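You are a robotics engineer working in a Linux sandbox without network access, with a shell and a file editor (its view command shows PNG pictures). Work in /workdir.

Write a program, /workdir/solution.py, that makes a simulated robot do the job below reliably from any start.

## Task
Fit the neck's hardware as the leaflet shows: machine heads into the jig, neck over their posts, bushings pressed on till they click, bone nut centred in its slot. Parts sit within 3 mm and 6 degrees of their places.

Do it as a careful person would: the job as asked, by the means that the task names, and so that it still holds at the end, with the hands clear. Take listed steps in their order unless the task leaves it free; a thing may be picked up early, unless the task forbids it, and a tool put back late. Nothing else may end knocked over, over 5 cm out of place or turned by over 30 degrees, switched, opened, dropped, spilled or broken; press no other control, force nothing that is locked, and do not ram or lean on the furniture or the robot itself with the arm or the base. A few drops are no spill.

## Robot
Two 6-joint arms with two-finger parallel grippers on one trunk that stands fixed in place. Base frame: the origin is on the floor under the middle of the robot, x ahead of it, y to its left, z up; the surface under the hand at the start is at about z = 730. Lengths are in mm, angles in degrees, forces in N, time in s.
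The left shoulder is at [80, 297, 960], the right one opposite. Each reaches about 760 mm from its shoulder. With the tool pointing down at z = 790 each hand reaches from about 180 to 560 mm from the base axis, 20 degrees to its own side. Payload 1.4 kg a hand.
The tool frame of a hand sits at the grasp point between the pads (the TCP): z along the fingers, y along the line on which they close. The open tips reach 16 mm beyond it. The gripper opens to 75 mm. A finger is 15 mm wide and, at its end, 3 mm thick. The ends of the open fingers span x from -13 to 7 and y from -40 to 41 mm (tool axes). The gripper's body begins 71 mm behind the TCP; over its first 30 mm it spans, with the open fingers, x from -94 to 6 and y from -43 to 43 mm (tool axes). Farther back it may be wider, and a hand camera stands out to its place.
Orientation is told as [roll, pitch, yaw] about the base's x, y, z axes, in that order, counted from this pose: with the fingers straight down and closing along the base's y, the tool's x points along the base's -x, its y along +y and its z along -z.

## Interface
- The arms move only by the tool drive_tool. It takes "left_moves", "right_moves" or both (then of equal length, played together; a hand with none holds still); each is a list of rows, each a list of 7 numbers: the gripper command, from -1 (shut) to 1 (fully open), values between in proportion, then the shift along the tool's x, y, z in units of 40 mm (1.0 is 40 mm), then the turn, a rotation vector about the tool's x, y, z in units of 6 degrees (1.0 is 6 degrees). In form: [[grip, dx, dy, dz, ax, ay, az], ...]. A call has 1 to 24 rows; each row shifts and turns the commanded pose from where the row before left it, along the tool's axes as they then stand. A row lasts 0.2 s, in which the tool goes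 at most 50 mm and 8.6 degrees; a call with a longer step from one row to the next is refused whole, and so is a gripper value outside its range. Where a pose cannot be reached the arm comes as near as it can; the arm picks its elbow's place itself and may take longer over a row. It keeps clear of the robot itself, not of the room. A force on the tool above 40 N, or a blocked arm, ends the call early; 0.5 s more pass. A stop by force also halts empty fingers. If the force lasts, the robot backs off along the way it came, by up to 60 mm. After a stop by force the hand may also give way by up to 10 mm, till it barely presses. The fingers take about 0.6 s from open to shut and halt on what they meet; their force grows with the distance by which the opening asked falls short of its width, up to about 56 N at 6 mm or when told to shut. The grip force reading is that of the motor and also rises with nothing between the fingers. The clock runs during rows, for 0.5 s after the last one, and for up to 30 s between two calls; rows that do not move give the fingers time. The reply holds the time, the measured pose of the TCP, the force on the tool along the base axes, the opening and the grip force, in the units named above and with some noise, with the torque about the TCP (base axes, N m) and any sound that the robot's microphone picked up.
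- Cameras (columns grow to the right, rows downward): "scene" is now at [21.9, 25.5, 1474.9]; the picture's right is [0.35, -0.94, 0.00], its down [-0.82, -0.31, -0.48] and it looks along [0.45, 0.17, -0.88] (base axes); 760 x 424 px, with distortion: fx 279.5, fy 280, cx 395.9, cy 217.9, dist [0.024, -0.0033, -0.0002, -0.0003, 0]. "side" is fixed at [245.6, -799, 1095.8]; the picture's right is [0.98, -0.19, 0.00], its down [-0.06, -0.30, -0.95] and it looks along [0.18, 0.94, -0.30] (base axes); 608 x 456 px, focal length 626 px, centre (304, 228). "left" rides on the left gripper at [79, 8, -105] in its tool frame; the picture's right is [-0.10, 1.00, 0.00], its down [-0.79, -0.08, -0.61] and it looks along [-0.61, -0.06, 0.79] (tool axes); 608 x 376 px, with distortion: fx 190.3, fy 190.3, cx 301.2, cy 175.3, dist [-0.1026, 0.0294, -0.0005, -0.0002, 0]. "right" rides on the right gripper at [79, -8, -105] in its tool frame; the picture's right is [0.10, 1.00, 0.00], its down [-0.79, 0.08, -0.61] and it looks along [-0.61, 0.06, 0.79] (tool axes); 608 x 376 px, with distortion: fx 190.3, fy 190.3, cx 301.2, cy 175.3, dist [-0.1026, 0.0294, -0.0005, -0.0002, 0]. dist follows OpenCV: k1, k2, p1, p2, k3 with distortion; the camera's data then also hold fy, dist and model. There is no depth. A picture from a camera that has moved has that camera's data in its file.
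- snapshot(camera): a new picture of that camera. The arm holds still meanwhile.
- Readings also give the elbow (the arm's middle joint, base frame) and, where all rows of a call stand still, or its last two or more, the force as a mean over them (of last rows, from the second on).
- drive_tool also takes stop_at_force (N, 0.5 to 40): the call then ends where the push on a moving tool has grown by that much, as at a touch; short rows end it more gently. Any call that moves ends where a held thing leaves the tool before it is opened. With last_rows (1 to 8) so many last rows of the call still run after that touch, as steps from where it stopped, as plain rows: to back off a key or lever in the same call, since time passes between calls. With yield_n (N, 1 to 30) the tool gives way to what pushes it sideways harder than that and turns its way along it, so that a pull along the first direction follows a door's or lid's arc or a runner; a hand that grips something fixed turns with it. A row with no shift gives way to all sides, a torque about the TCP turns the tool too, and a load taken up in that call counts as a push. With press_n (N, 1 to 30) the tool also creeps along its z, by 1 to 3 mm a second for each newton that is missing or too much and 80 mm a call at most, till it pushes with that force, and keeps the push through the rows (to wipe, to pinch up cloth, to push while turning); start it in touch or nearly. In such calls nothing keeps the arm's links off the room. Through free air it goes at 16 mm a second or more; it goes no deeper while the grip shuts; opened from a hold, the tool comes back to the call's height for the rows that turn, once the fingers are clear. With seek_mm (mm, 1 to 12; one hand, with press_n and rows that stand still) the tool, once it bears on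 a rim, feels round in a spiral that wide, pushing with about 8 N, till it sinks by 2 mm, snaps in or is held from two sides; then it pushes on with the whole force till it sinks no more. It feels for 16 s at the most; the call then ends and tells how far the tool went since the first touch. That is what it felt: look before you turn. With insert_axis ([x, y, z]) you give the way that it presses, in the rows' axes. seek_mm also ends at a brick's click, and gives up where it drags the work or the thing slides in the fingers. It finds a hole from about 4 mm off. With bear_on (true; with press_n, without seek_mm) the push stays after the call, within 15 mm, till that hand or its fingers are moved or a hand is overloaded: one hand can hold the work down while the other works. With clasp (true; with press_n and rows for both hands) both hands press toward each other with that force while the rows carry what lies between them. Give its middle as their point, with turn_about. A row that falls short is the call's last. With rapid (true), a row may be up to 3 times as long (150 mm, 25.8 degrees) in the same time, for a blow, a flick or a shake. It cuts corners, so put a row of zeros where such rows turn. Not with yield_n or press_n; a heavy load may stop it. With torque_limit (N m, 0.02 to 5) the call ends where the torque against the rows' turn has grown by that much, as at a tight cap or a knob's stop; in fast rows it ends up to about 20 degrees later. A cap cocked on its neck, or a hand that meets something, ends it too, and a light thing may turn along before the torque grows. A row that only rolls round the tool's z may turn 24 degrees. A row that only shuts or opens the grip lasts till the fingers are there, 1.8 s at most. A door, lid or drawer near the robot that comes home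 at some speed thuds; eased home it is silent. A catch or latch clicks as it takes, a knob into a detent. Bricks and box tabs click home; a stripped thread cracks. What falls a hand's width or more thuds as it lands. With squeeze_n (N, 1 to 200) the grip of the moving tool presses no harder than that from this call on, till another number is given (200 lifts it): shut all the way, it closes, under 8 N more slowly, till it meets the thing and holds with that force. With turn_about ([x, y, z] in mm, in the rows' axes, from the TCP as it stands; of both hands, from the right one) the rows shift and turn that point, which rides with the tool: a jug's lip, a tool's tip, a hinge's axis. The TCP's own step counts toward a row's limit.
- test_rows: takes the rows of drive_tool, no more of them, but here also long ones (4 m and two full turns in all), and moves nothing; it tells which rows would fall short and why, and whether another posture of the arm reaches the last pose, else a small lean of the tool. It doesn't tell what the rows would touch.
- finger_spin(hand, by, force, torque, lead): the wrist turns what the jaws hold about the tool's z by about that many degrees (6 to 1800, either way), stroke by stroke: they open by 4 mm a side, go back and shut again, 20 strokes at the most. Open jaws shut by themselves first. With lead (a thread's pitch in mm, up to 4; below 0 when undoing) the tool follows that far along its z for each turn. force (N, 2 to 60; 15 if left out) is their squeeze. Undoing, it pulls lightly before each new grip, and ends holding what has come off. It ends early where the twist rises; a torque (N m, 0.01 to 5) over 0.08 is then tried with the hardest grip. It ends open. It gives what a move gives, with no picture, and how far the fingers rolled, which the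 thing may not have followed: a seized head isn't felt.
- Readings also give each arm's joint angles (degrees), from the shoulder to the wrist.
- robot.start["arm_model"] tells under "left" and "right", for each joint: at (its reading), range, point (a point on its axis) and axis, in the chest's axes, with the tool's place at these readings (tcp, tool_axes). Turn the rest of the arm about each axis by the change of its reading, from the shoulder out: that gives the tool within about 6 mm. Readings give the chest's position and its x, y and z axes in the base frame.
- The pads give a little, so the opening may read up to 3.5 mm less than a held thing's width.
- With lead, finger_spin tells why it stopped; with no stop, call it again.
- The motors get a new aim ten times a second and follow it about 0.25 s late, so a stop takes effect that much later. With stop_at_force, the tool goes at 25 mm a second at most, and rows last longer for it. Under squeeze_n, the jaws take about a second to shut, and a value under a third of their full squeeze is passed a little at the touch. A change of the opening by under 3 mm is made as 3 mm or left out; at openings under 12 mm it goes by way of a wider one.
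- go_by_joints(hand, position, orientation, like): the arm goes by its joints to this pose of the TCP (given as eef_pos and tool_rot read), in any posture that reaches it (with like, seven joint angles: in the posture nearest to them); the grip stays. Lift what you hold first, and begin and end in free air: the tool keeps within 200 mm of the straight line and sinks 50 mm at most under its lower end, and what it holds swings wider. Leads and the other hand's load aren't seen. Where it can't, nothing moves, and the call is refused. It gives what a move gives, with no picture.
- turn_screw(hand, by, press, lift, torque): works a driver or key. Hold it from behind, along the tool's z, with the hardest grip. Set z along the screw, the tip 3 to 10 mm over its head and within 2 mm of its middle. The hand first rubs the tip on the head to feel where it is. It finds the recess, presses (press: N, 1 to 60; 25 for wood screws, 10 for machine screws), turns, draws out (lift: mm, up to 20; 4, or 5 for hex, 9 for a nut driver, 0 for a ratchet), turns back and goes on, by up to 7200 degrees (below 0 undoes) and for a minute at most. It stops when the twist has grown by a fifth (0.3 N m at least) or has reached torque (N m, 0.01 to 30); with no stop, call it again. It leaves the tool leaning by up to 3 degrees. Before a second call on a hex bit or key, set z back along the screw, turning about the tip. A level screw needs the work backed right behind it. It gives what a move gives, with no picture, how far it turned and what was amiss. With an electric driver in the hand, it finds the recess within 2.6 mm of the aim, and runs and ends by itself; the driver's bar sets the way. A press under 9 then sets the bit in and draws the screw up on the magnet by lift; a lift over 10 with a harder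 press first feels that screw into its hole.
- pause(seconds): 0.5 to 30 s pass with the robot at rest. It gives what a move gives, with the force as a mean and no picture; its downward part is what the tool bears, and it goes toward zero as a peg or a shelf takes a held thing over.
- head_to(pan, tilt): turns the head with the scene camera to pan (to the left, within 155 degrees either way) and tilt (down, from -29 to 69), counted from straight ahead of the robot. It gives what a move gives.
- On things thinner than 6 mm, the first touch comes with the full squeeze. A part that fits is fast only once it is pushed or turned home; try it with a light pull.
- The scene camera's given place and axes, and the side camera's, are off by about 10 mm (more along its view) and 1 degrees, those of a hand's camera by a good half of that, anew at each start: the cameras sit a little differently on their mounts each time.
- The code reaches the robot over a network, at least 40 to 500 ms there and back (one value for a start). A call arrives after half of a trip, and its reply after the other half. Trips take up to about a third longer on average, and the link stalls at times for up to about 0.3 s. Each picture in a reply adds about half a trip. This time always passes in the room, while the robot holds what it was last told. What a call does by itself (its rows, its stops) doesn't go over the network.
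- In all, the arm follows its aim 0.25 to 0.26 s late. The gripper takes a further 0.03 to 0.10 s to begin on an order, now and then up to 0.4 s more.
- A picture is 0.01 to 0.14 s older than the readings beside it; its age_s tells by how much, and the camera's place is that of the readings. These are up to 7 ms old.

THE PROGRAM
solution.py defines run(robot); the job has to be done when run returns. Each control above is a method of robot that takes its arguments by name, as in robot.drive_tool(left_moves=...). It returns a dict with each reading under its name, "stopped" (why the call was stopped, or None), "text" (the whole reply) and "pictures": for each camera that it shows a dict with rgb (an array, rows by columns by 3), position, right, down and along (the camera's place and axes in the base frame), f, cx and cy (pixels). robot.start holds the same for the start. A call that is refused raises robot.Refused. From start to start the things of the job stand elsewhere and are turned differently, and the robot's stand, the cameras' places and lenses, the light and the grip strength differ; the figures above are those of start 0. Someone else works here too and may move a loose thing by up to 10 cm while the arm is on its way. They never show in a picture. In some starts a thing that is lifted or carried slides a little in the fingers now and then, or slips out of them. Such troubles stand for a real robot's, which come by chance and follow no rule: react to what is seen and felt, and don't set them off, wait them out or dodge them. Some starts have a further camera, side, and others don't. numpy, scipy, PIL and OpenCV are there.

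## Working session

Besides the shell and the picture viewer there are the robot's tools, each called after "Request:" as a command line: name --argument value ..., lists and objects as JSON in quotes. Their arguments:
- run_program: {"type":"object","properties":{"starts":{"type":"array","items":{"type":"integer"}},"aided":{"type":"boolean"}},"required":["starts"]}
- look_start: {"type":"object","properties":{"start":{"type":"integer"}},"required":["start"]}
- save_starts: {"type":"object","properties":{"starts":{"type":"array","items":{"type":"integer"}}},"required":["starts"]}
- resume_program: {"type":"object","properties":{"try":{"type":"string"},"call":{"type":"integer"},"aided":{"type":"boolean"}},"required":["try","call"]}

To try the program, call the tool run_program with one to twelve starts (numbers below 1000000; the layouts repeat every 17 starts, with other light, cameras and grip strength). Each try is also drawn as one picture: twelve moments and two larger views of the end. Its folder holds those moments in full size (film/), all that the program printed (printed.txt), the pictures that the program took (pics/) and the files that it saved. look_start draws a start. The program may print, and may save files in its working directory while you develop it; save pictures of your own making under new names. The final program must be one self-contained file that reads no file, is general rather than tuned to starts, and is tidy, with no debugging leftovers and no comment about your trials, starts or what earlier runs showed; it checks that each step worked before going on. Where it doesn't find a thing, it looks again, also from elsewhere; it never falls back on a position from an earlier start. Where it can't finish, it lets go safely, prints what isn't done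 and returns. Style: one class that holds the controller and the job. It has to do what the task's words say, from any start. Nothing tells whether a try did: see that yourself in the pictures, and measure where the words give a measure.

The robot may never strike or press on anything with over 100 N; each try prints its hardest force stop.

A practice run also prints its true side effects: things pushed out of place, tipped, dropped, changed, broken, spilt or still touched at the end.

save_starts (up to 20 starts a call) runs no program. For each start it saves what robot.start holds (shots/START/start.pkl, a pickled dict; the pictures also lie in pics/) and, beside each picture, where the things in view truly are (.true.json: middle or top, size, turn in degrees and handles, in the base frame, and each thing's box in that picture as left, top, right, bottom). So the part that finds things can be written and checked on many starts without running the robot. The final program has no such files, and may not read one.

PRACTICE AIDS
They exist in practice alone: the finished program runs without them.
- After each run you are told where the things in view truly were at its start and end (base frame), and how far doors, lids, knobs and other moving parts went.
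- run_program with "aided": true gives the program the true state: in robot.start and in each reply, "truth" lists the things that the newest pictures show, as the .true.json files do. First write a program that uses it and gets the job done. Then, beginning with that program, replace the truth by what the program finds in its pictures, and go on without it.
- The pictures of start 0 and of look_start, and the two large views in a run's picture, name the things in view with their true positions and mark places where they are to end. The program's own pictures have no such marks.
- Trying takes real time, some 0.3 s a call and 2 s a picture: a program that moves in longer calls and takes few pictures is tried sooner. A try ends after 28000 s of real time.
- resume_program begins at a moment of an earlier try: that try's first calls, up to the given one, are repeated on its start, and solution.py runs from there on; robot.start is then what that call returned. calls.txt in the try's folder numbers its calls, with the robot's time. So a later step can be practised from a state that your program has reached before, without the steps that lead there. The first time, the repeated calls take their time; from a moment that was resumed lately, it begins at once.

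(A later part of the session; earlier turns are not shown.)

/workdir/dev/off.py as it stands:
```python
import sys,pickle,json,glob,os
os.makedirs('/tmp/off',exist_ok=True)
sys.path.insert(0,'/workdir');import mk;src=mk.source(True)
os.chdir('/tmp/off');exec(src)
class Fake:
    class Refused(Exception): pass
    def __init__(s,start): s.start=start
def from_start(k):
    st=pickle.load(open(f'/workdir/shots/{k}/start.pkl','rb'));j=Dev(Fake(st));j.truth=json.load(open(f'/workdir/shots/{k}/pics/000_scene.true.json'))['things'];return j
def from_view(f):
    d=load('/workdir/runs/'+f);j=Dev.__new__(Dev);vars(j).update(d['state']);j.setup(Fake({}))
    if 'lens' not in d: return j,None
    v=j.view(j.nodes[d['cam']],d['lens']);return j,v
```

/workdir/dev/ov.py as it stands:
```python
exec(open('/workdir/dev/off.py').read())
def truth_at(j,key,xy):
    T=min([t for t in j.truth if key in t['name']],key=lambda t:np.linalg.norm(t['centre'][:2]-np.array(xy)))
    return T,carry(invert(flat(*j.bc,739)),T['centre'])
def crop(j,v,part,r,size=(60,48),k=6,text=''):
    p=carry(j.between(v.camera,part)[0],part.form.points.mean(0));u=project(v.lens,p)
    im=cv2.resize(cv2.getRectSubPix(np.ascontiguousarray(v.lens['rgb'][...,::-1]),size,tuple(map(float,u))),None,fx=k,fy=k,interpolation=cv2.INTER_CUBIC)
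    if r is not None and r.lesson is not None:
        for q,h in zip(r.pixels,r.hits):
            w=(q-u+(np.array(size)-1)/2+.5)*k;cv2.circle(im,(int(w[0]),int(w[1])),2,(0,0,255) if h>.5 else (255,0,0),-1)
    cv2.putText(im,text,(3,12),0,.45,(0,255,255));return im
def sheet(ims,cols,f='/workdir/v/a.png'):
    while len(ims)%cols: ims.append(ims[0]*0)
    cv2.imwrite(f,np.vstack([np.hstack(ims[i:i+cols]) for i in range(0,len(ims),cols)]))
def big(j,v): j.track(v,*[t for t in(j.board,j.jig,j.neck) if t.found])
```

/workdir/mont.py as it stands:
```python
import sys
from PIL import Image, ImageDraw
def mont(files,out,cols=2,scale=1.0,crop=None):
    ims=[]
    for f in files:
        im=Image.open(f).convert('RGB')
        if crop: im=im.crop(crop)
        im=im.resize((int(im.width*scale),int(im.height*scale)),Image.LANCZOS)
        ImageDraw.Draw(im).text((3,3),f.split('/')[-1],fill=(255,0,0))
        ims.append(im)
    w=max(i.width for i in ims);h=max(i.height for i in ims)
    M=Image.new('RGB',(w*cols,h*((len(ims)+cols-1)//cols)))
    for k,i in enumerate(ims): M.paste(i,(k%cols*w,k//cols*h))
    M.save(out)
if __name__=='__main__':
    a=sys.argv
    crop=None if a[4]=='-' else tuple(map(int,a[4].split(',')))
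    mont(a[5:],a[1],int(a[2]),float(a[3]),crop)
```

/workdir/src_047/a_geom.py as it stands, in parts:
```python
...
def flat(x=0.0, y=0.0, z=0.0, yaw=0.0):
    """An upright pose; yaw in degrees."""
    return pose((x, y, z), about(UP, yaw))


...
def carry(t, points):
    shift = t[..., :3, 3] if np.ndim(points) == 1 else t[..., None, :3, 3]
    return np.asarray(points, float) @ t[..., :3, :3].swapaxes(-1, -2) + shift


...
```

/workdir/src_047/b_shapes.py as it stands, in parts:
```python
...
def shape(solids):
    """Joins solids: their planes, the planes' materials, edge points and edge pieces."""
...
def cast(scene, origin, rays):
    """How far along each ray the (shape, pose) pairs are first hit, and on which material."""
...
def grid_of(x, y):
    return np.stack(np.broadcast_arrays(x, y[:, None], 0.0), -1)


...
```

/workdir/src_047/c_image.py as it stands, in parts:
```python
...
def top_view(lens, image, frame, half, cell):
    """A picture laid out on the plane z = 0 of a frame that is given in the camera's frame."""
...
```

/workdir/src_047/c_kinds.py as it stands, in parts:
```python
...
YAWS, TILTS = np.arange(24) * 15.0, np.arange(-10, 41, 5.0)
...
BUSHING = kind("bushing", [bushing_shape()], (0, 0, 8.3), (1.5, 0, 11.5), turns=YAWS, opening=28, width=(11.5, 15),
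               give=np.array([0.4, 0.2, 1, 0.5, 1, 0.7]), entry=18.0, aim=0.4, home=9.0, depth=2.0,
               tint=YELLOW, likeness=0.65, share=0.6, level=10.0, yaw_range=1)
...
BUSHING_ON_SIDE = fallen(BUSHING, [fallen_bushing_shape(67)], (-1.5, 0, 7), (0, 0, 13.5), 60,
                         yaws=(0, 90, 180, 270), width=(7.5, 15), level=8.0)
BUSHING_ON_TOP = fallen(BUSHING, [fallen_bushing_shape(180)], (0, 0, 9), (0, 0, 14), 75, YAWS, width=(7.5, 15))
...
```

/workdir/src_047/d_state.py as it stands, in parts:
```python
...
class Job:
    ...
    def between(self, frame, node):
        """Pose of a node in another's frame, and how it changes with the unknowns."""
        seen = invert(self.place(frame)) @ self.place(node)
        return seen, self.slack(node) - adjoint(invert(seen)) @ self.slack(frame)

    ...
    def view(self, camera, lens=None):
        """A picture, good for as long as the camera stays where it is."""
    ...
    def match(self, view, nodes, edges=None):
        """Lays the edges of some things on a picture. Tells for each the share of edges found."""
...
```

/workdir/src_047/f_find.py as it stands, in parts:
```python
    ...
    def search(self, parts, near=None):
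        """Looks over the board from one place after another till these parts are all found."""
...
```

View /workdir/v/a.png

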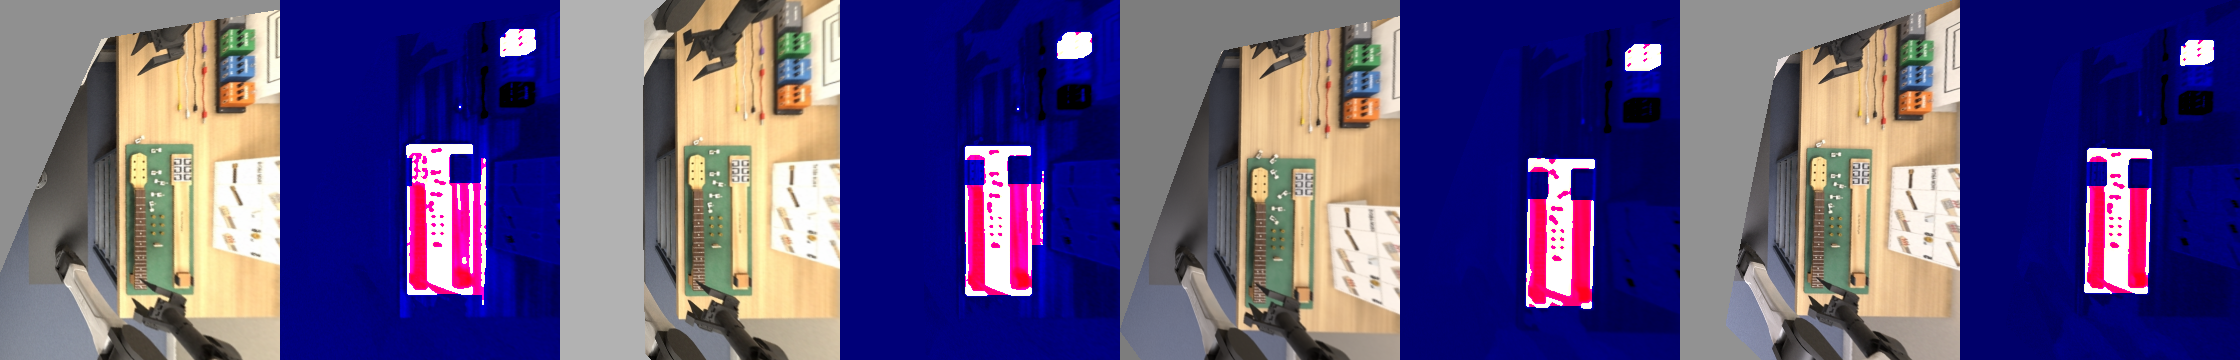

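```bash
cd /workdir && ls shots | tr '\n' ' '; grep -vE "^    (moved )" runs/048_start124/log.txt | awk '/^VIEW 49/{f=1} f' | head -42 | cut -c1-150; python mont.py v/a.png 2 0.62 - runs/048_start124/im/05[0134].jpg
```

```text
0 1 10 11 12 13 14 15 16 2 3 4 5 6 7 8 9 VIEW 49 left t=341.7 call=172 cpu=57 [322.3 111.5 788.8 y-91 t7]
    match boar5 jig6 neck7 [0.97 1.   0.83] [411. 659. 228.] surp 2.8 [ 0.14 -0.79  1.25 -0.12 -0.16 -0.09]
      neck [-213.9 -0.2 31.9 y0.1 l0.4] 
VIEW 50 right t=341.7 call=173 cpu=58 [496.2 -169.7 908.2 y15 t10]
    match boar5 jig6 neck7 [1.   0.95 0.  ] [ 428. 1272.    5.] surp 1.2 [-0.03 -0.02  0.06  0.    0.   -0.02]
      neck [-213.9 -0.2 31.9 y0.1 l0.4] 
   !! stopped in row 14 (left hand): the held thing left the tool; the commanded pose is now the measured one ['stopped in row 14 (left hand): the hel
TROUBLE the left arm was stopped: None call 175 view 50
MARK trouble call=175 t=348.0
   release neck7 on boar5 [83.3 -247.0 107.0 y-0.1 l3.7] w 0.0
    fingers 75 -> 75.1
VIEW 51 scene t=363.7 call=181 cpu=58 [0.0 0.0 0.0 y-180 t-0]
    match boar5 [1.] [378.] surp 1.5 [ 11.7   -1.07 -19.62  -0.    -0.03   0.11]
    match neck7 jig6 [0.07 0.56] [157. 727.] surp 0.5 [-0.02  0.72  0.25 -0.1   0.22  0.07]
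    match neck7 jig6 [0.08 0.56] [158. 727.] surp 0.3 [ 0.08  0.47  0.4  -0.13  0.35  0.18]
    match boar5 jig6 neck7 [1.   0.56 0.08] [373. 724. 160.] surp 0.3 [ 0.05 -0.05 -0.07  0.01  0.    0.01]
VIEW 52 scene t=367.4 call=183 cpu=60 [0.0 0.0 0.0 y-180 t-0]
    match boar5 [1.] [373.] surp 1.4 [ 12.32  -0.68 -17.89  -0.15  -0.18  -0.02]
    match neck7 jig6 [0.09 0.56] [164. 723.] surp 0.8 [-2.11  1.65  0.55 -0.15  0.1  -0.15]
    match neck7 jig6 [0.09 0.56] [164. 720.] surp 0.5 [-2.28  1.7   0.56 -0.18  0.22 -0.12]
    match boar5 jig6 neck7 [1.   0.56 0.09] [372. 710. 166.] surp 0.3 [ 0.03  0.   -0.07  0.    0.01  0.01]
VIEW 53 scene t=371.1 call=185 cpu=62 [0.0 0.0 0.0 y-180 t-0]
    match boar5 [1.] [394.] surp 1.4 [ 11.18  -6.25 -17.79  -0.12  -0.     0.05]
    match neck7 jig6 [0.12 0.54] [227. 753.] surp 1.3 [ 5.52  0.47 -2.86  0.09  1.92  0.77]
    match neck7 jig6 [0.13 0.55] [225. 754.] surp 1.0 [ 5.85  0.65 -2.55  0.04  1.77  0.89]
    match boar5 jig6 neck7 [1.   0.54 0.12] [390. 745. 227.] surp 0.5 [ 0.11 -0.03 -0.11  0.02  0.02  0.02]
VIEW 54 scene t=374.7 call=187 cpu=64 [0.0 0.0 0.0 y-180 t-0]
    match boar5 [1.] [414.] surp 1.4 [ 15.01  -5.39 -14.51  -0.26  -0.08   0.05]
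    match neck7 jig6 [0.11 0.56] [298. 744.] surp 2.3 [ 9.91  2.89 13.01 -1.9  -0.64  1.24]
    match neck7 jig6 [0.11 0.57] [298. 738.] surp 1.8 [10.95  1.62 10.28 -1.45 -0.71  1.41]
    match boar5 jig6 neck7 [1.   0.56 0.09] [389. 726. 297.] surp 0.9 [ 0.26 -0.09 -0.1   0.04  0.11  0.03]
VIEW 55 scene t=378.6 call=189 cpu=66 [0.0 0.0 0.0 y-180 t-0]
    match boar5 [1.] [433.] surp 1.5 [ 12.62   4.57 -14.25  -0.03   0.28   0.1 ]
    match neck7 jig6 [0.04 0.55] [139. 831.] surp 0.7 [ 1.31 -1.    2.61 -0.3   0.02  0.17]
    match neck7 jig6 [0.04 0.55] [139. 846.] surp 0.6 [ 1.39 -1.41  2.38 -0.26  0.03  0.21]
    match boar5 jig6 neck7 [1.   0.56 0.04] [431. 843. 139.] surp 0.3 [ 0.04 -0.03 -0.01  0.01 -0.    0.01]
VIEW 56 scene t=383.1 call=191 cpu=69 [0.0 0.0 0.0 y-180 t-0]
    match boar5 [1.] [439.] surp 1.4 [  6.99 -11.62 -14.62  -0.23   0.49  -0.02]
    match neck7 jig6 [0.09 0.56] [ 239. 1011.] surp 2.2 [ 6.13 -4.2   5.92 -2.   -1.73  1.62]
    match neck7 jig6 [0.06 0.55] [ 256. 1008.] surp 1.9 [ 4.8  -3.36  6.55 -1.72 -1.06  2.17]
    match boar5 jig6 neck7 [1.   0.55 0.08] [ 431. 1009.  250.] surp 0.9 [ 0.11 -0.07 -0.12  0.03 -0.01  0.03]
TROUBLE the board, the jig or the neck is not to be seen call 191 view 56
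```

View /workdir/v/a.png

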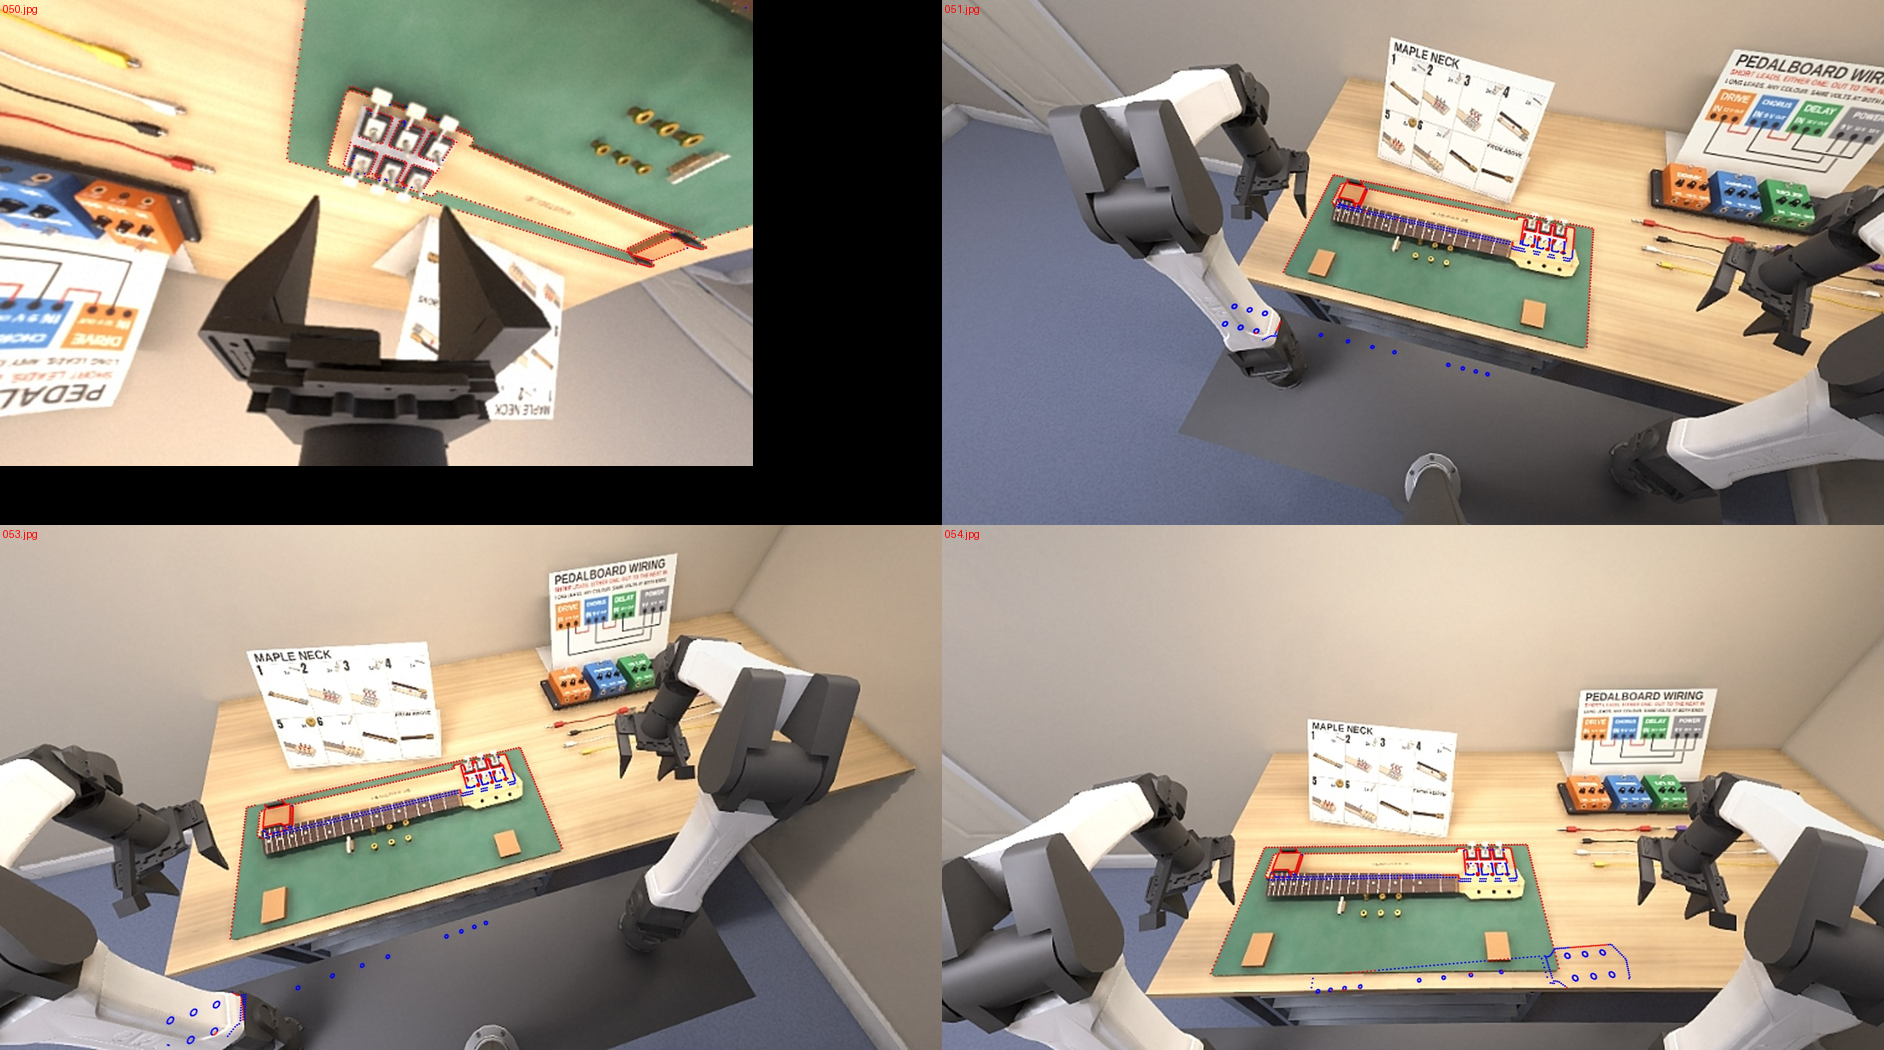

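```bash
cd /workdir && grep -vE "^    (moved|match )" runs/048_start125/log.txt | awk '/^VIEW 101/{f=1} f' | head -40 | cut -c1-150; python mont.py v/a.png 3 0.55 - runs/048_start125/im/10[3-8].jpg; sed -n '/def travel/,/def lower/p' src/e_motion.py | head -70
```

```text
VIEW 101 left t=810.5 call=378 cpu=90 [434.6 159.6 820.2 y-16 t15]
      bush19 True [-0.1 62.2 8.0 y-0.0 l0.0] 
VIEW 102 left t=813.9 call=380 cpu=91 [445.8 153.8 786.1 y-16 t18]
      bush19 True [-0.1 62.2 8.0 y-0.0 l0.0] 
    trim 0.6 -> [-0.56  0.29] yaw -0.03 0 kicks [1.2 1.1 1.2 1.7 1.5 1.2]
   in hand bush19 [ 0.51  0.06 -0.38]
    fingers 0 -> 13.0
VIEW 103 left t=823.2 call=384 cpu=92 [436.3 157.5 784.6 y-16 t15]
      bush19 True [-1.4 62.1 26.0 y-0.0 l0.1] 
   !! stopped in row 6 (left hand): the held thing left the tool; the commanded pose is now the measured one ['stopped in row 6 (left hand): the held 
TROUBLE the left arm was stopped: None call 386 view 103
MARK trouble call=386 t=828.0
   release bush19 on boar5 [-7.6 43.4 82.0 y-3.3 l0.1] w 0.0
    fingers 28 -> 27.9
SEARCH [-7.63 43.37 82.01]
VIEW 104 left t=836.3 call=391 cpu=93 [431.6 138.9 860.9 y-30 t0]
   choose bush19 False [-43.6 -11.6 8.0 y0.0 l0.0] 
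   outline bush19 False [-43.6 -11.6 8.0 y0.0 l0.0] [-43. -16.  15.]
   choose bush19 False [-43.6 25.9 8.0 y0.0 l0.0] 
   outline bush19 False [-43.6 25.9 8.0 y0.0 l0.0] [-43.  23.  15.]
   choose bush19 False [-3.2 -11.6 8.0 y0.0 l0.0] 
   outline bush19 False [-3.2 -11.6 8.0 y0.0 l0.0] [ -1. -16.  15.]
   choose bush19 False [-4.7 63.4 8.0 y0.0 l0.0] 
   outline bush19 False [-4.7 63.4 8.0 y0.0 l0.0] [-2. 62. 15.]
VIEW 105 left t=843.4 call=395 cpu=95 [417.3 159.6 859.4 y-30 t-5]
   choose bush19 False [-4.8 26.1 8.0 y0.0 l0.0] 
   outline bush19 False [-4.8 26.1 8.0 y0.0 l0.0] [-2. 23. 15.]
   choose bush19 False [-43.7 -11.4 8.0 y0.0 l0.0] 
   outline bush19 False [-43.7 -11.4 8.0 y0.0 l0.0] [-43. -16.  15.]
VIEW 106 left t=847.5 call=398 cpu=96 [491.2 105.6 857.3 y-30 t10]
   choose bush19 False [-1.9 -12.2 8.0 y0.0 l0.0] 
   outline bush19 False [-1.9 -12.2 8.0 y0.0 l0.0] [ -1. -16.  15.]
   choose bush19 False [-40.6 -13.6 8.0 y0.0 l0.0] 
   outline bush19 False [-40.6 -13.6 8.0 y0.0 l0.0] [-42. -17.  15.]
VIEW 107 left t=854.7 call=402 cpu=97 [399.1 42.4 858.2 y-45 t5]
   choose bush19 False [-5.6 58.8 8.0 y0.0 l0.0] 
   outline bush19 False [-5.6 58.8 8.0 y0.0 l0.0] [-2. 61. 15.]
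   choose bush19 False [-5.6 21.4 8.0 y0.0 l0.0] 
   outline bush19 False [-5.6 21.4 8.0 y0.0 l0.0] [-2. 22. 15.]
VIEW 108 left t=859.0 call=405 cpu=99 [335.0 91.4 858.5 y-45 t-5]
    def travel(self, hand, goal):
        """Goes to a pose, high enough to pass over everything on the board."""
        stops = [self.place(hand), goal]
        if np.abs(gap(*stops)[[0, 1, 5]] / [30, 30, 0.3]).max() < 1:
            return self.move(hand, goal, step=15.0)
        lacks = [self.place(self.board)[2, 3] + TRAVEL_HEIGHT - stop[2, 3] for stop in stops]
        return self.move(hand, *[flat(z=lack) @ stop for lack, stop in zip(lacks, stops) if lack > 3], goal)

    def park(self, hand):
        goal = pose(hand.pivots[0] * [0, 1.4, 1] + [330, 0, 10], attitude(hand.pivots[0][1] / 15, 0))
        if np.linalg.norm(gap(goal, self.place(hand))[:3]) > 40:
            self.travel(hand, goal)

    def over(self, hand, goal, height):
        """The pose from which the shoulder alone lowers the hand by this much to a goal."""
        q = self.solve(hand, goal)[0]
        q[1] += height / self.true_tool(hand, q)[1][2, 1]
        return self.true_tool(hand, q)[0]

    def steer(self, hand, goal, point):
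        """Turns of the shoulder and the wrist that give a point of the tool its place and yaw in a goal."""
        now, used, change = self.place(hand), [1, 3, 4, 5], np.zeros(6)
        jacobian = self.point_jacobian(hand, point)[[0, 1, 2, 5]]
        error = gap(goal @ pose(point), now @ pose(point))[[0, 1, 2, 5]]
        for _ in range(3):
            change[used] += np.linalg.solve(jacobian[:, used], error)
            error = gap(goal @ pose(point), self.true_tool(hand, hand.q + change)[0] @ pose(point))[[0, 1, 2, 5]]
        return change

    def trim(self, hand, goal, point, tolerance):
        """Nudges the wrist till the shoulder's arc leads a point of the tool to its goal.

        Tells how far off it was at first, in mm."""
        offs = []
        for _ in range(8):
            change = self.steer(hand, goal, point) * [0, 0, 0, 1, 1, 1]
            effect = np.linalg.norm(self.point_jacobian(hand, point)[:2], axis=0)
            off = np.abs(change) * np.maximum(effect, 30)
            offs.append(np.linalg.norm(off))
            if off.max() < tolerance:
                break
            way, before = np.sign(change) * (off > 0.7 * tolerance), hand.q
            side = (way > 0).astype(int), np.arange(6)
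            kick = way * (hand.kick[side] + np.minimum(np.abs(change), 2 * DEG) / KICK_YIELD)
            if not self.command(hand, self.lead(hand, hand.q) + np.outer([1, 0, 0], kick)):
                raise RuntimeError("the %s wrist was stopped" % hand.name)
            short = way * (np.clip(change, -2 * DEG, 2 * DEG) - (hand.q - before))
            share = 0.6 / (1 + np.abs(change) / (0.5 * DEG))
            hand.kick[side] = np.clip(hand.kick[side] + share * short / KICK_YIELD, 0.5 * DEG, 2.5 * DEG)
        if offs[-1] > 5:
            raise RuntimeError("the %s wrist does not follow" % hand.name)
        return offs[0]

    def lower(self, hand, goal, point, beyond=0.0, in_free_air=True):
```

View /workdir/v/a.png

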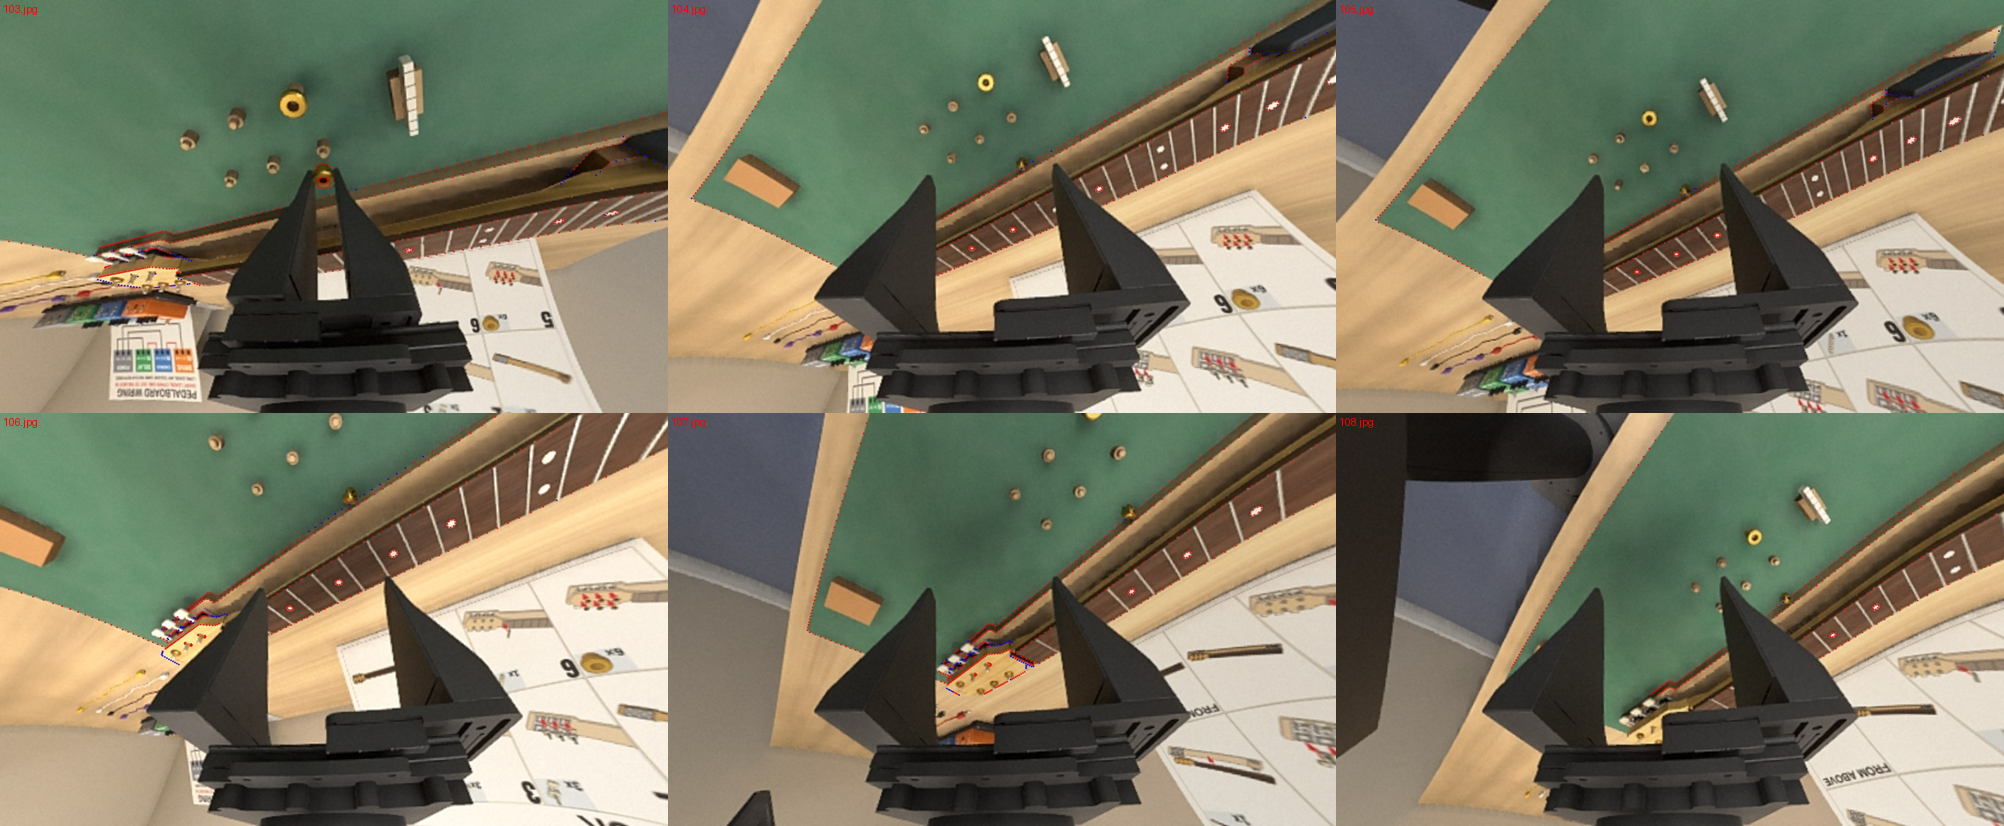

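```bash
cd /workdir && for f in $(grep -l "held thing left" runs/0{26,27,28,29,33,34,36,45,48}_*/{log,calls}.txt 2>/dev/null); do d=$(dirname $f); echo "$(basename $d) $(grep -A8 'held thing left' $d/log.txt 2>/dev/null | grep release | awk '{print $2,$5,$6,$7}' | tr '\n' ';') $(grep -cE '^FINISHED' $d/log.txt 2>/dev/null)"; done | sort -u; ls runs/036_start101 runs/036_start101/pics | head -8; sed -n '/^def bushing_shape/,/^def nut_shape/p;/^def fallen_bushing_shape/,/^def stand/p;/^FINGER/p;/^COLOURS/,/^PALETTE/p' src/b_shapes.py
```

```text
026_start25 bass9 [-48.5 -352.8 18.9; 0
026_start26 bass9 [-49.4 -336.8 21.5; 1
027_start40 nut8 [-72.5 -60.1 25.4; 1
027_start44 bush16 [-62.1 -154.8 80.7; 1
028_start55 neck7 [-106.0 -249.0 51.7; 1
034_start91 neck7 [-37.9 -244.1 99.3;neck7 [-83.3 -244.2 45.7; 1
034_start92 bush20 [-142.6 -149.8 23.2; 1
034_start93 bass9 [75.1 -208.4 60.9; 0
045_start113 bush18 [0.7 -16.4 28.0; 1
045_start114  1
048_start124 neck7 [83.3 -247.0 107.0; 0
048_start125 bush19 [-7.6 43.4 82.0; 0
runs/036_start101:
calls.txt
film
film.png
pics
printed.txt
solution.py

COLOURS = {
    "unknown": (np.nan,) * 3, "table": (225, 190, 140), "felt": (75, 125, 95),
    "ply": (230, 190, 125), "ply side": (105, 80, 45), "steel": (180, 185, 190),
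    "black": (50, 50, 55), "cork": (215, 155, 95), "cork side": (125, 85, 50),
    "maple": (230, 190, 105), "maple side": (125, 95, 40), "rosewood": (110, 80, 68),
    "rosewood side": (55, 35, 22), "hole": (55, 40, 22), "bone": (235, 235, 228),
    "bone side": (150, 155, 140), "ivory": (240, 235, 205), "chrome": (225, 225, 220), "mirror": (105, 125, 100),
    "brass": (170, 135, 50), "brass top": (170, 135, 50)}
MATERIALS = list(COLOURS)
PALETTE = np.array(list(COLOURS.values()), float)
FINGER = np.array([
FINGER_FRONT, FINGER_TIP = 5.85, 16.0
def bushing_shape():
    """Origin in the middle of the shank's end."""
    return shape([prism(disc(0, 0, 4.7), 0, SHANK_LENGTH, "brass", edges="bottom upright", step=2),
                  prism(disc(0, 0, 7.03, 18), SHANK_LENGTH, 9.65, "brass top", "brass", "top bottom"),
                  prism(disc(0, 0, 2.82, 12), -0.02, 9.67, "hole", edges="top bottom")])


def fallen_head_shape(side, shaft):
    """A head on its side: the post toward -x, the key to this side of y, and its shaft at this height."""
    return shape([
        prism(box(-9.3, -0.3, -8.2 * side, 12.1 * side), 0, 18.4, "chrome", "mirror", "top", 2.5),
        prism(box(-POST_HEIGHT, -15, -2, 2), 10.5, 10.7, "chrome", edges="top", step=2.5),
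        prism(box(-7.5, -4.9, 15 * side, 27.2 * side), shaft + 0.8, shaft + 1, "chrome", edges="top", step=2.5),
        prism(box(-8.7, -3.7, 27.5 * side, 40.5 * side), shaft - 4, shaft + 9.3, "chrome", "mirror", "top", 2.5)])


def fallen_bushing_shape(lean):
def fallen_bushing_shape(lean):
    """A bushing that leans by so many degrees toward -x, with the origin under its middle."""
    """A bushing that leans by so many degrees toward -x, with the origin under its middle."""
    form, place = bushing_shape(), pose(axes=about(-ALONG, lean)) @ flat(z=-SHANK_LENGTH)
    form, place = bushing_shape(), pose(axes=about(-ALONG, lean)) @ flat(z=-SHANK_LENGTH)
    place = flat(z=-carry(place, form.corners)[:, 2].min()) @ place
    place = flat(z=-carry(place, form.corners)[:, 2].min()) @ place
    form.corners, form.skin, form.points = (carry(place, points) for points in (form.corners, form.skin, form.points))
    form.corners, form.skin, form.points = (carry(place, points) for points in (form.corners, form.skin, form.points))
    form.pieces = form.pieces @ place[:3, :3].T
    form.pieces = form.pieces @ place[:3, :3].T
    form.planes = (form.planes * [1, 1, 1, -1]) @ invert(place) * [1, 1, 1, -1]
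    form.planes = (form.planes * [1, 1, 1, -1]) @ invert(place) * [1, 1, 1, -1]
    return form
    return form




def nut_shape(side, edges):
def nut_shape(side, edges):
    """Origin in the middle of the underside, x along its length."""
    return shape([prism(box(-21.5, 21.5, -2.5, 2.5), 0, NUT_HEIGHT, "chrome", side, edges, 2.5)])


def stand_shape(name):
```

```bash
cd /workdir && cat > /tmp/t.py <<'E'
exec(open('/workdir/dev/ov.py').read())
ims=[]
for f,c in [('048_start125/im/%03d.pkl'%n,(40,40)) for n in (104,106,107,110)]+[('044_start5/im/113.pkl',(-55,-300)),('043_start101/im/%s'%sorted(os.listdir('/workdir/runs/043_start101/im'))[1],None)]:
    j,v=from_view(f);big(j,v)
    if c is None: c=[p for p in j.bushings if not p.found][0].local[:2,3]
    fr=j.between(v.camera,j.board)[0]@flat(*c,5)
    b=v.image@np.array([0,1,-1],'f4')/(v.image.sum(2)+20)
    rgb=top_view(v.lens,v.image,fr,(80,80),.5);t=top_view(v.lens,b,fr,(80,80),.5)
    print(f,np.percentile(t,[5,50,95,100]).round(2))
    ims.append(np.vstack([np.clip(rgb[...,::-1],0,255).astype('u1'),cv2.applyColorMap(np.clip(t/.4*255,0,255).astype('u1'),cv2.COLORMAP_TURBO)]))
sheet(ims,6)
E
python /tmp/t.py
```

```text
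048_start125/im/104.pkl [0.07 0.08 0.12 0.3 ]
048_start125/im/106.pkl [0.07 0.08 0.11 0.32]
048_start125/im/107.pkl [0.06 0.09 0.14 0.31]
048_start125/im/110.pkl [0.03 0.09 0.14 0.29]
044_start5/im/113.pkl [0.07 0.08 0.11 0.26]
043_start101/im/068.pkl [0.04 0.05 0.06 0.23]
```

View /workdir/v/a.png

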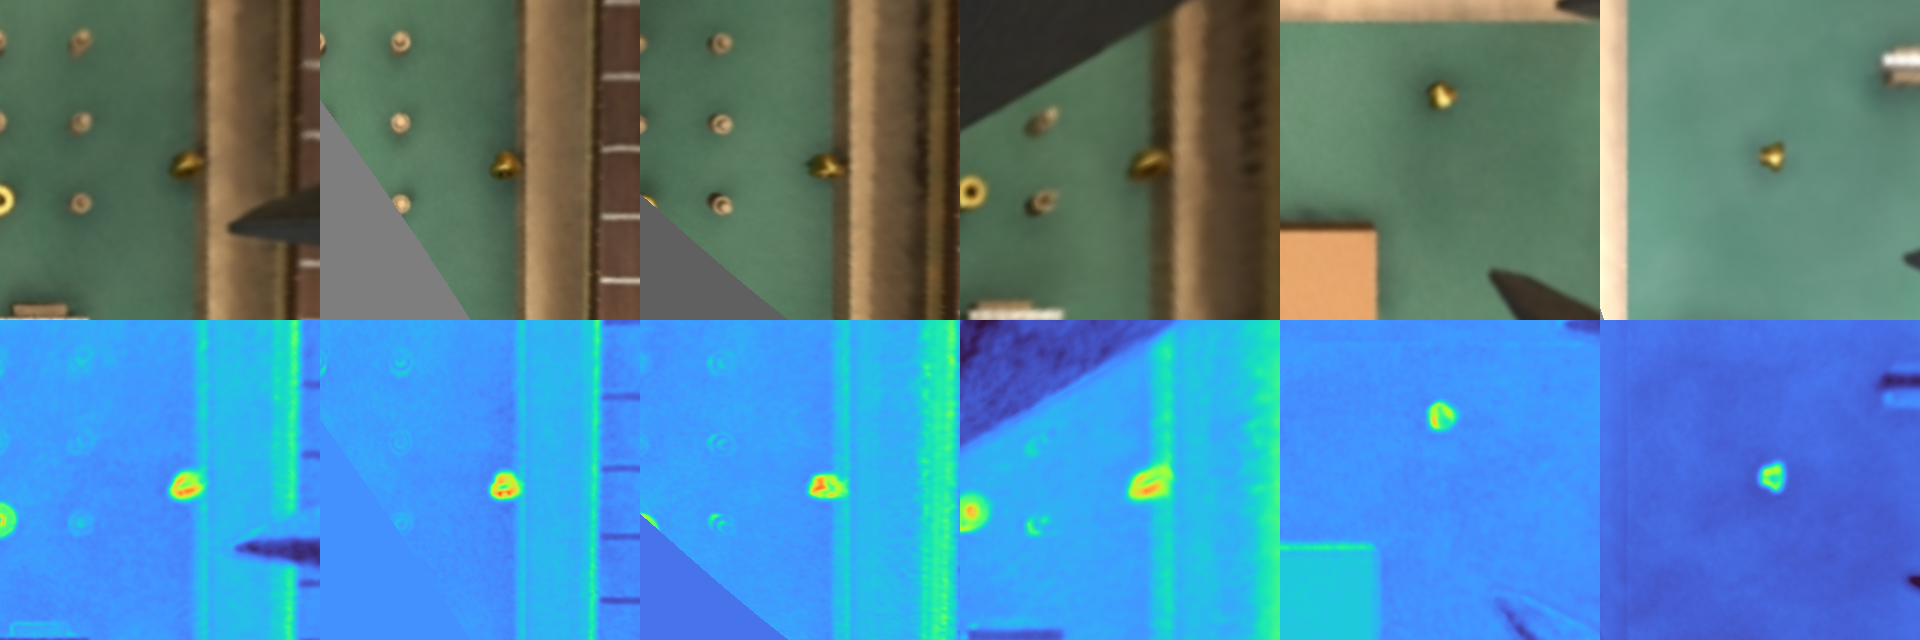

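```bash
cd /workdir && cat > dev/brass.py <<'E'
exec(open('/workdir/dev/ov.py').read())
import re
S=[('side?','048_start125/im/%03d.pkl'%n,(52,43)) for n in (104,105,106,107)]
for run in ('043_start101','044_start5','042_start101','040_start0','039_start9','038_start13'):
    n=None
    for l in open(f'/workdir/runs/{run}/log.txt'):
        if l.startswith('VIEW'): n=int(l.split()[1])
        m=re.search(r'(?:outline|choose) bush\S+ True \[(\S+) (\S+) (\S+) .*true bras .* y(\S+) l(\S+)',l)
        if m and float(m[3])<3: S.append((f'l{m[5]} y{m[4]}',f'{run}/im/{n:03d}.pkl',(float(m[1]),float(m[2]))))
k=0
for log in sorted(glob.glob('/workdir/runs/04[58]*/log.txt')):
    run=log.split('/')[-2];L=open(log).read().split('\n')
    for i,l in enumerate(L):
        m=re.match(r'      bush\d+ True \[(\S+) (\S+) (-?0\.\d) ',l)
        if m:
            V=[x for x in L[:i] if x.startswith('VIEW')][-1]
            if float(V.split('[')[1].split()[2])>805: S.append(('stands',f'{run}/im/{int(V.split()[1]):03d}.pkl',(float(m[1]),float(m[2]))));break
def outline_fits(view, frame, shapes):
    cell, play, fits = 0.4, 6.0, []
    top = top_view(view.lens, view.image@np.array([0,1,-1],'f4')/(view.image.sum(2)+20), frame, (14 + play,) * 2, cell)
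    low,high=np.percentile(top,(30,96))
    top = np.clip(((top - low) / (high-low)-A)/B, 0, 1).astype('f4')
    rays = carry(frame, grid_of(*[np.arange(-14, 14, cell)] * 2))
    for form, place in shapes:
        depth = cast([(form, frame @ place)], np.zeros(3), rays.reshape(-1, 3))[0].reshape(rays.shape[:2])
        outline = cv2.GaussianBlur(np.isfinite(depth).astype("f4"), (0, 0), C / cell)
        misfit, _, at, _ = cv2.minMaxLoc(cv2.matchTemplate(top, outline, cv2.TM_SQDIFF) / outline.sum())
        fits.append((misfit, flat(*(np.array(at) * cell - play))))
    return zip(*fits)
shapes = [(sort.forms[0], flat(z=-5, yaw=yaw)) for sort, yaws in ((BUSHING, [0]), (BUSHING_ON_TOP, [0]), (BUSHING_ON_SIDE, YAWS)) for yaw in yaws]
seen=set()
for tag,f,c in S:
    if f in seen: continue
    seen.add(f);j,v=from_view(f);big(j,v);fr=j.between(v.camera,j.board)[0]@flat(*c,5);o=''
    for A,B,C in ((.2,.6,.8),(.35,.4,.6),(.3,.6,.8)):
        m,s=outline_fits(v,fr,shapes);b=2+int(np.argmin(m[2:]));o+=' | %.3f %.3f %.3f y%4d'%(m[0],m[1],m[b],YAWS[b-2])
    print(f[:20].ljust(20),tag.ljust(12),'d%3.0f'%np.linalg.norm(fr[:3,3]),o)
E
python dev/brass.py; sed -i 's/x/x/' /dev/null; grep "outline.*True" runs/04[34]*/log.txt | cut -c1-140
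```

```text
048_start125/im/104. side?        d244  | 0.030 0.042 0.033 y  15 | 0.046 0.052 0.049 y 270 | 0.060 0.060 0.055 y 270
048_start125/im/105. side?        d254  | 0.032 0.044 0.032 y   0 | 0.025 0.033 0.026 y   0 | 0.030 0.032 0.030 y   0
048_start125/im/106. side?        d206  | 0.047 0.046 0.026 y 270 | 0.074 0.061 0.037 y 270 | 0.078 0.062 0.042 y 270
048_start125/im/107. side?        d247  | 0.089 0.058 0.071 y  15 | 0.117 0.073 0.086 y 285 | 0.116 0.078 0.070 y 270
043_start101/im/068. l67 y105.0   d227  | 0.111 0.086 0.032 y 180 | 0.166 0.135 0.044 y 180 | 0.156 0.126 0.035 y 180
043_start101/im/069. l67 y105.0   d194  | 0.122 0.097 0.033 y 180 | 0.173 0.139 0.038 y 180 | 0.165 0.134 0.032 y 180
043_start101/im/074. l0 y98.0     d224  | 0.074 0.125 0.106 y 345 | 0.066 0.121 0.104 y 345 | 0.028 0.057 0.056 y 300
043_start101/im/075. l0 y98.0     d193  | 0.011 0.029 0.011 y 300 | 0.019 0.035 0.020 y 315 | 0.025 0.030 0.026 y 300
044_start5/im/091.pk l180 y-28.0  d249  | 0.031 0.025 0.020 y  60 | 0.049 0.035 0.036 y  60 | 0.064 0.050 0.048 y 150
044_start5/im/092.pk l180 y-28.0  d204  | 0.075 0.054 0.055 y  30 | 0.130 0.104 0.091 y 300 | 0.133 0.108 0.082 y 300
044_start5/im/096.pk l180 y-25.0  d235  | 0.043 0.039 0.033 y  15 | 0.070 0.050 0.051 y 120 | 0.077 0.058 0.043 y 120
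044_start5/im/097.pk l180 y-25.0  d206  | 0.058 0.046 0.041 y  30 | 0.100 0.072 0.069 y 120 | 0.102 0.076 0.061 y 120
044_start5/im/104.pk l67 y-165.0  d263  | 0.045 0.056 0.035 y 330 | 0.091 0.097 0.078 y 330 | 0.101 0.103 0.083 y 195
044_start5/im/105.pk l67 y-165.0  d200  | 0.036 0.028 0.019 y  75 | 0.066 0.045 0.040 y  75 | 0.071 0.048 0.046 y  75
044_start5/im/107.pk l67 y-165.0  d233  | 0.040 0.026 0.020 y  75 | 0.076 0.051 0.047 y  75 | 0.077 0.055 0.050 y 315
044_start5/im/108.pk l67 y-165.0  d201  | 0.037 0.031 0.019 y  75 | 0.066 0.048 0.039 y  75 | 0.071 0.052 0.047 y  75
044_start5/im/114.pk l90 y148.0   d229  | 0.064 0.062 0.045 y   0 | 0.099 0.090 0.073 y 240 | 0.109 0.100 0.076 y 240
044_start5/im/115.pk l90 y148.0   d203  | 0.047 0.046 0.038 y   0 | 0.064 0.055 0.054 y   0 | 0.078 0.068 0.066 y   0
044_start5/im/120.pk l0 y144.0    d233  | 0.182 0.243 0.199 y  30 | 0.197 0.263 0.215 y  30 | 0.127 0.170 0.143 y  30
044_start5/im/121.pk l0 y144.0    d202  | 0.019 0.030 0.013 y  75 | 0.038 0.045 0.030 y  75 | 0.044 0.044 0.038 y  75
045_start100/im/128. stands       d178  | 0.042 0.084 0.047 y  75 | 0.075 0.117 0.086 y  75 | 0.096 0.117 0.104 y 225
045_start107/im/096. stands       d175  | 0.025 0.044 0.025 y  15 | 0.034 0.051 0.036 y  15 | 0.039 0.044 0.040 y  15
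045_start108/im/112. stands       d179  | 0.013 0.027 0.014 y  75 | 0.023 0.034 0.025 y  75 | 0.030 0.032 0.031 y  60
045_start110/im/098. stands       d158  | 0.054 0.099 0.076 y  60 | 0.097 0.140 0.127 y 225 | 0.117 0.139 0.142 y  45
045_start112/im/087. stands       d182  | 0.036 0.061 0.028 y  90 | 0.048 0.076 0.040 y  90 | 0.053 0.065 0.047 y  75
045_start113/im/116. stands       d177  | 0.013 0.031 0.012 y  90 | 0.030 0.044 0.029 y  90 | 0.037 0.039 0.036 y  60
045_start115/im/098. stands       d181  | 0.023 0.039 0.017 y  75 | 0.044 0.058 0.036 y  75 | 0.050 0.053 0.044 y  75
045_start116/im/086. stands       d176  | 0.026 0.047 0.016 y  75 | 0.041 0.063 0.029 y  75 | 0.047 0.056 0.037 y  45
045_start117/im/108. stands       d160  | 0.025 0.059 0.024 y  75 | 0.045 0.084 0.048 y  75 | 0.057 0.076 0.060 y  30
048_start120/im/106. stands       d173  | 0.029 0.055 0.021 y  75 | 0.042 0.072 0.032 y  75 | 0.049 0.061 0.041 y  75
048_start121/im/090. stands       d183  | 0.026 0.053 0.020 y  75 | 0.046 0.077 0.040 y  75 | 0.054 0.070 0.049 y  75
048_start122/im/079. stands       d166  | 0.024 0.047 0.020 y  75 | 0.040 0.061 0.032 y  75 | 0.047 0.053 0.040 y  75
048_start123/im/078. stands       d175  | 0.024 0.047 0.019 y  75 | 0.049 0.070 0.041 y  75 | 0.054 0.062 0.048 y 240
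048_start127/im/107. stands       d164  | 0.054 0.096 0.065 y  75 | 0.092 0.138 0.110 y 225 | 0.116 0.138 0.130 y  75
048_start129/im/089. stands       d180  | 0.022 0.048 0.019 y  90 | 0.031 0.059 0.027 y  90 | 0.038 0.050 0.034 y  90
runs/043_start101/log.txt:   outline bush15/side True [-91.7 164.5 0.0 y-180.0 l0.0] err [ 0.3  0.5 -1. ] true bras [402.0, 214.0, 745.0] y1
runs/043_start101/log.txt:   outline bush15/side True [-91.7 164.5 0.0 y-180.0 l0.0] err [ 0.3  0.5 -1. ] true bras [402.0, 214.0, 745.0] y1
runs/044_start5/log.txt:   outline bush16/side True [-53.5 -338.3 0.0 y-45.0 l0.0] err [-1.5 -0.3 -1. ] true bras [392.0, -238.0, 745.0] y-1
runs/044_start5/log.txt:   outline bush16/side True [-52.9 -338.8 0.0 y-30.0 l0.0] err [-0.9 -0.8 -1. ] true bras [392.0, -238.0, 745.0] y-1
runs/044_start5/log.txt:   outline bush16/side True [-55.3 -332.5 0.0 y-120.0 l0.0] err [ 0.7  0.5 -2. ] true bras [388.0, -233.0, 746.0] y1
runs/044_start5/log.txt:   outline bush16/side True [-54.5 -332.1 0.0 y-120.0 l0.0] err [ 1.5  0.9 -2. ] true bras [388.0, -233.0, 746.0] y1sed: couldn't edit /dev/null: not a regular file
```

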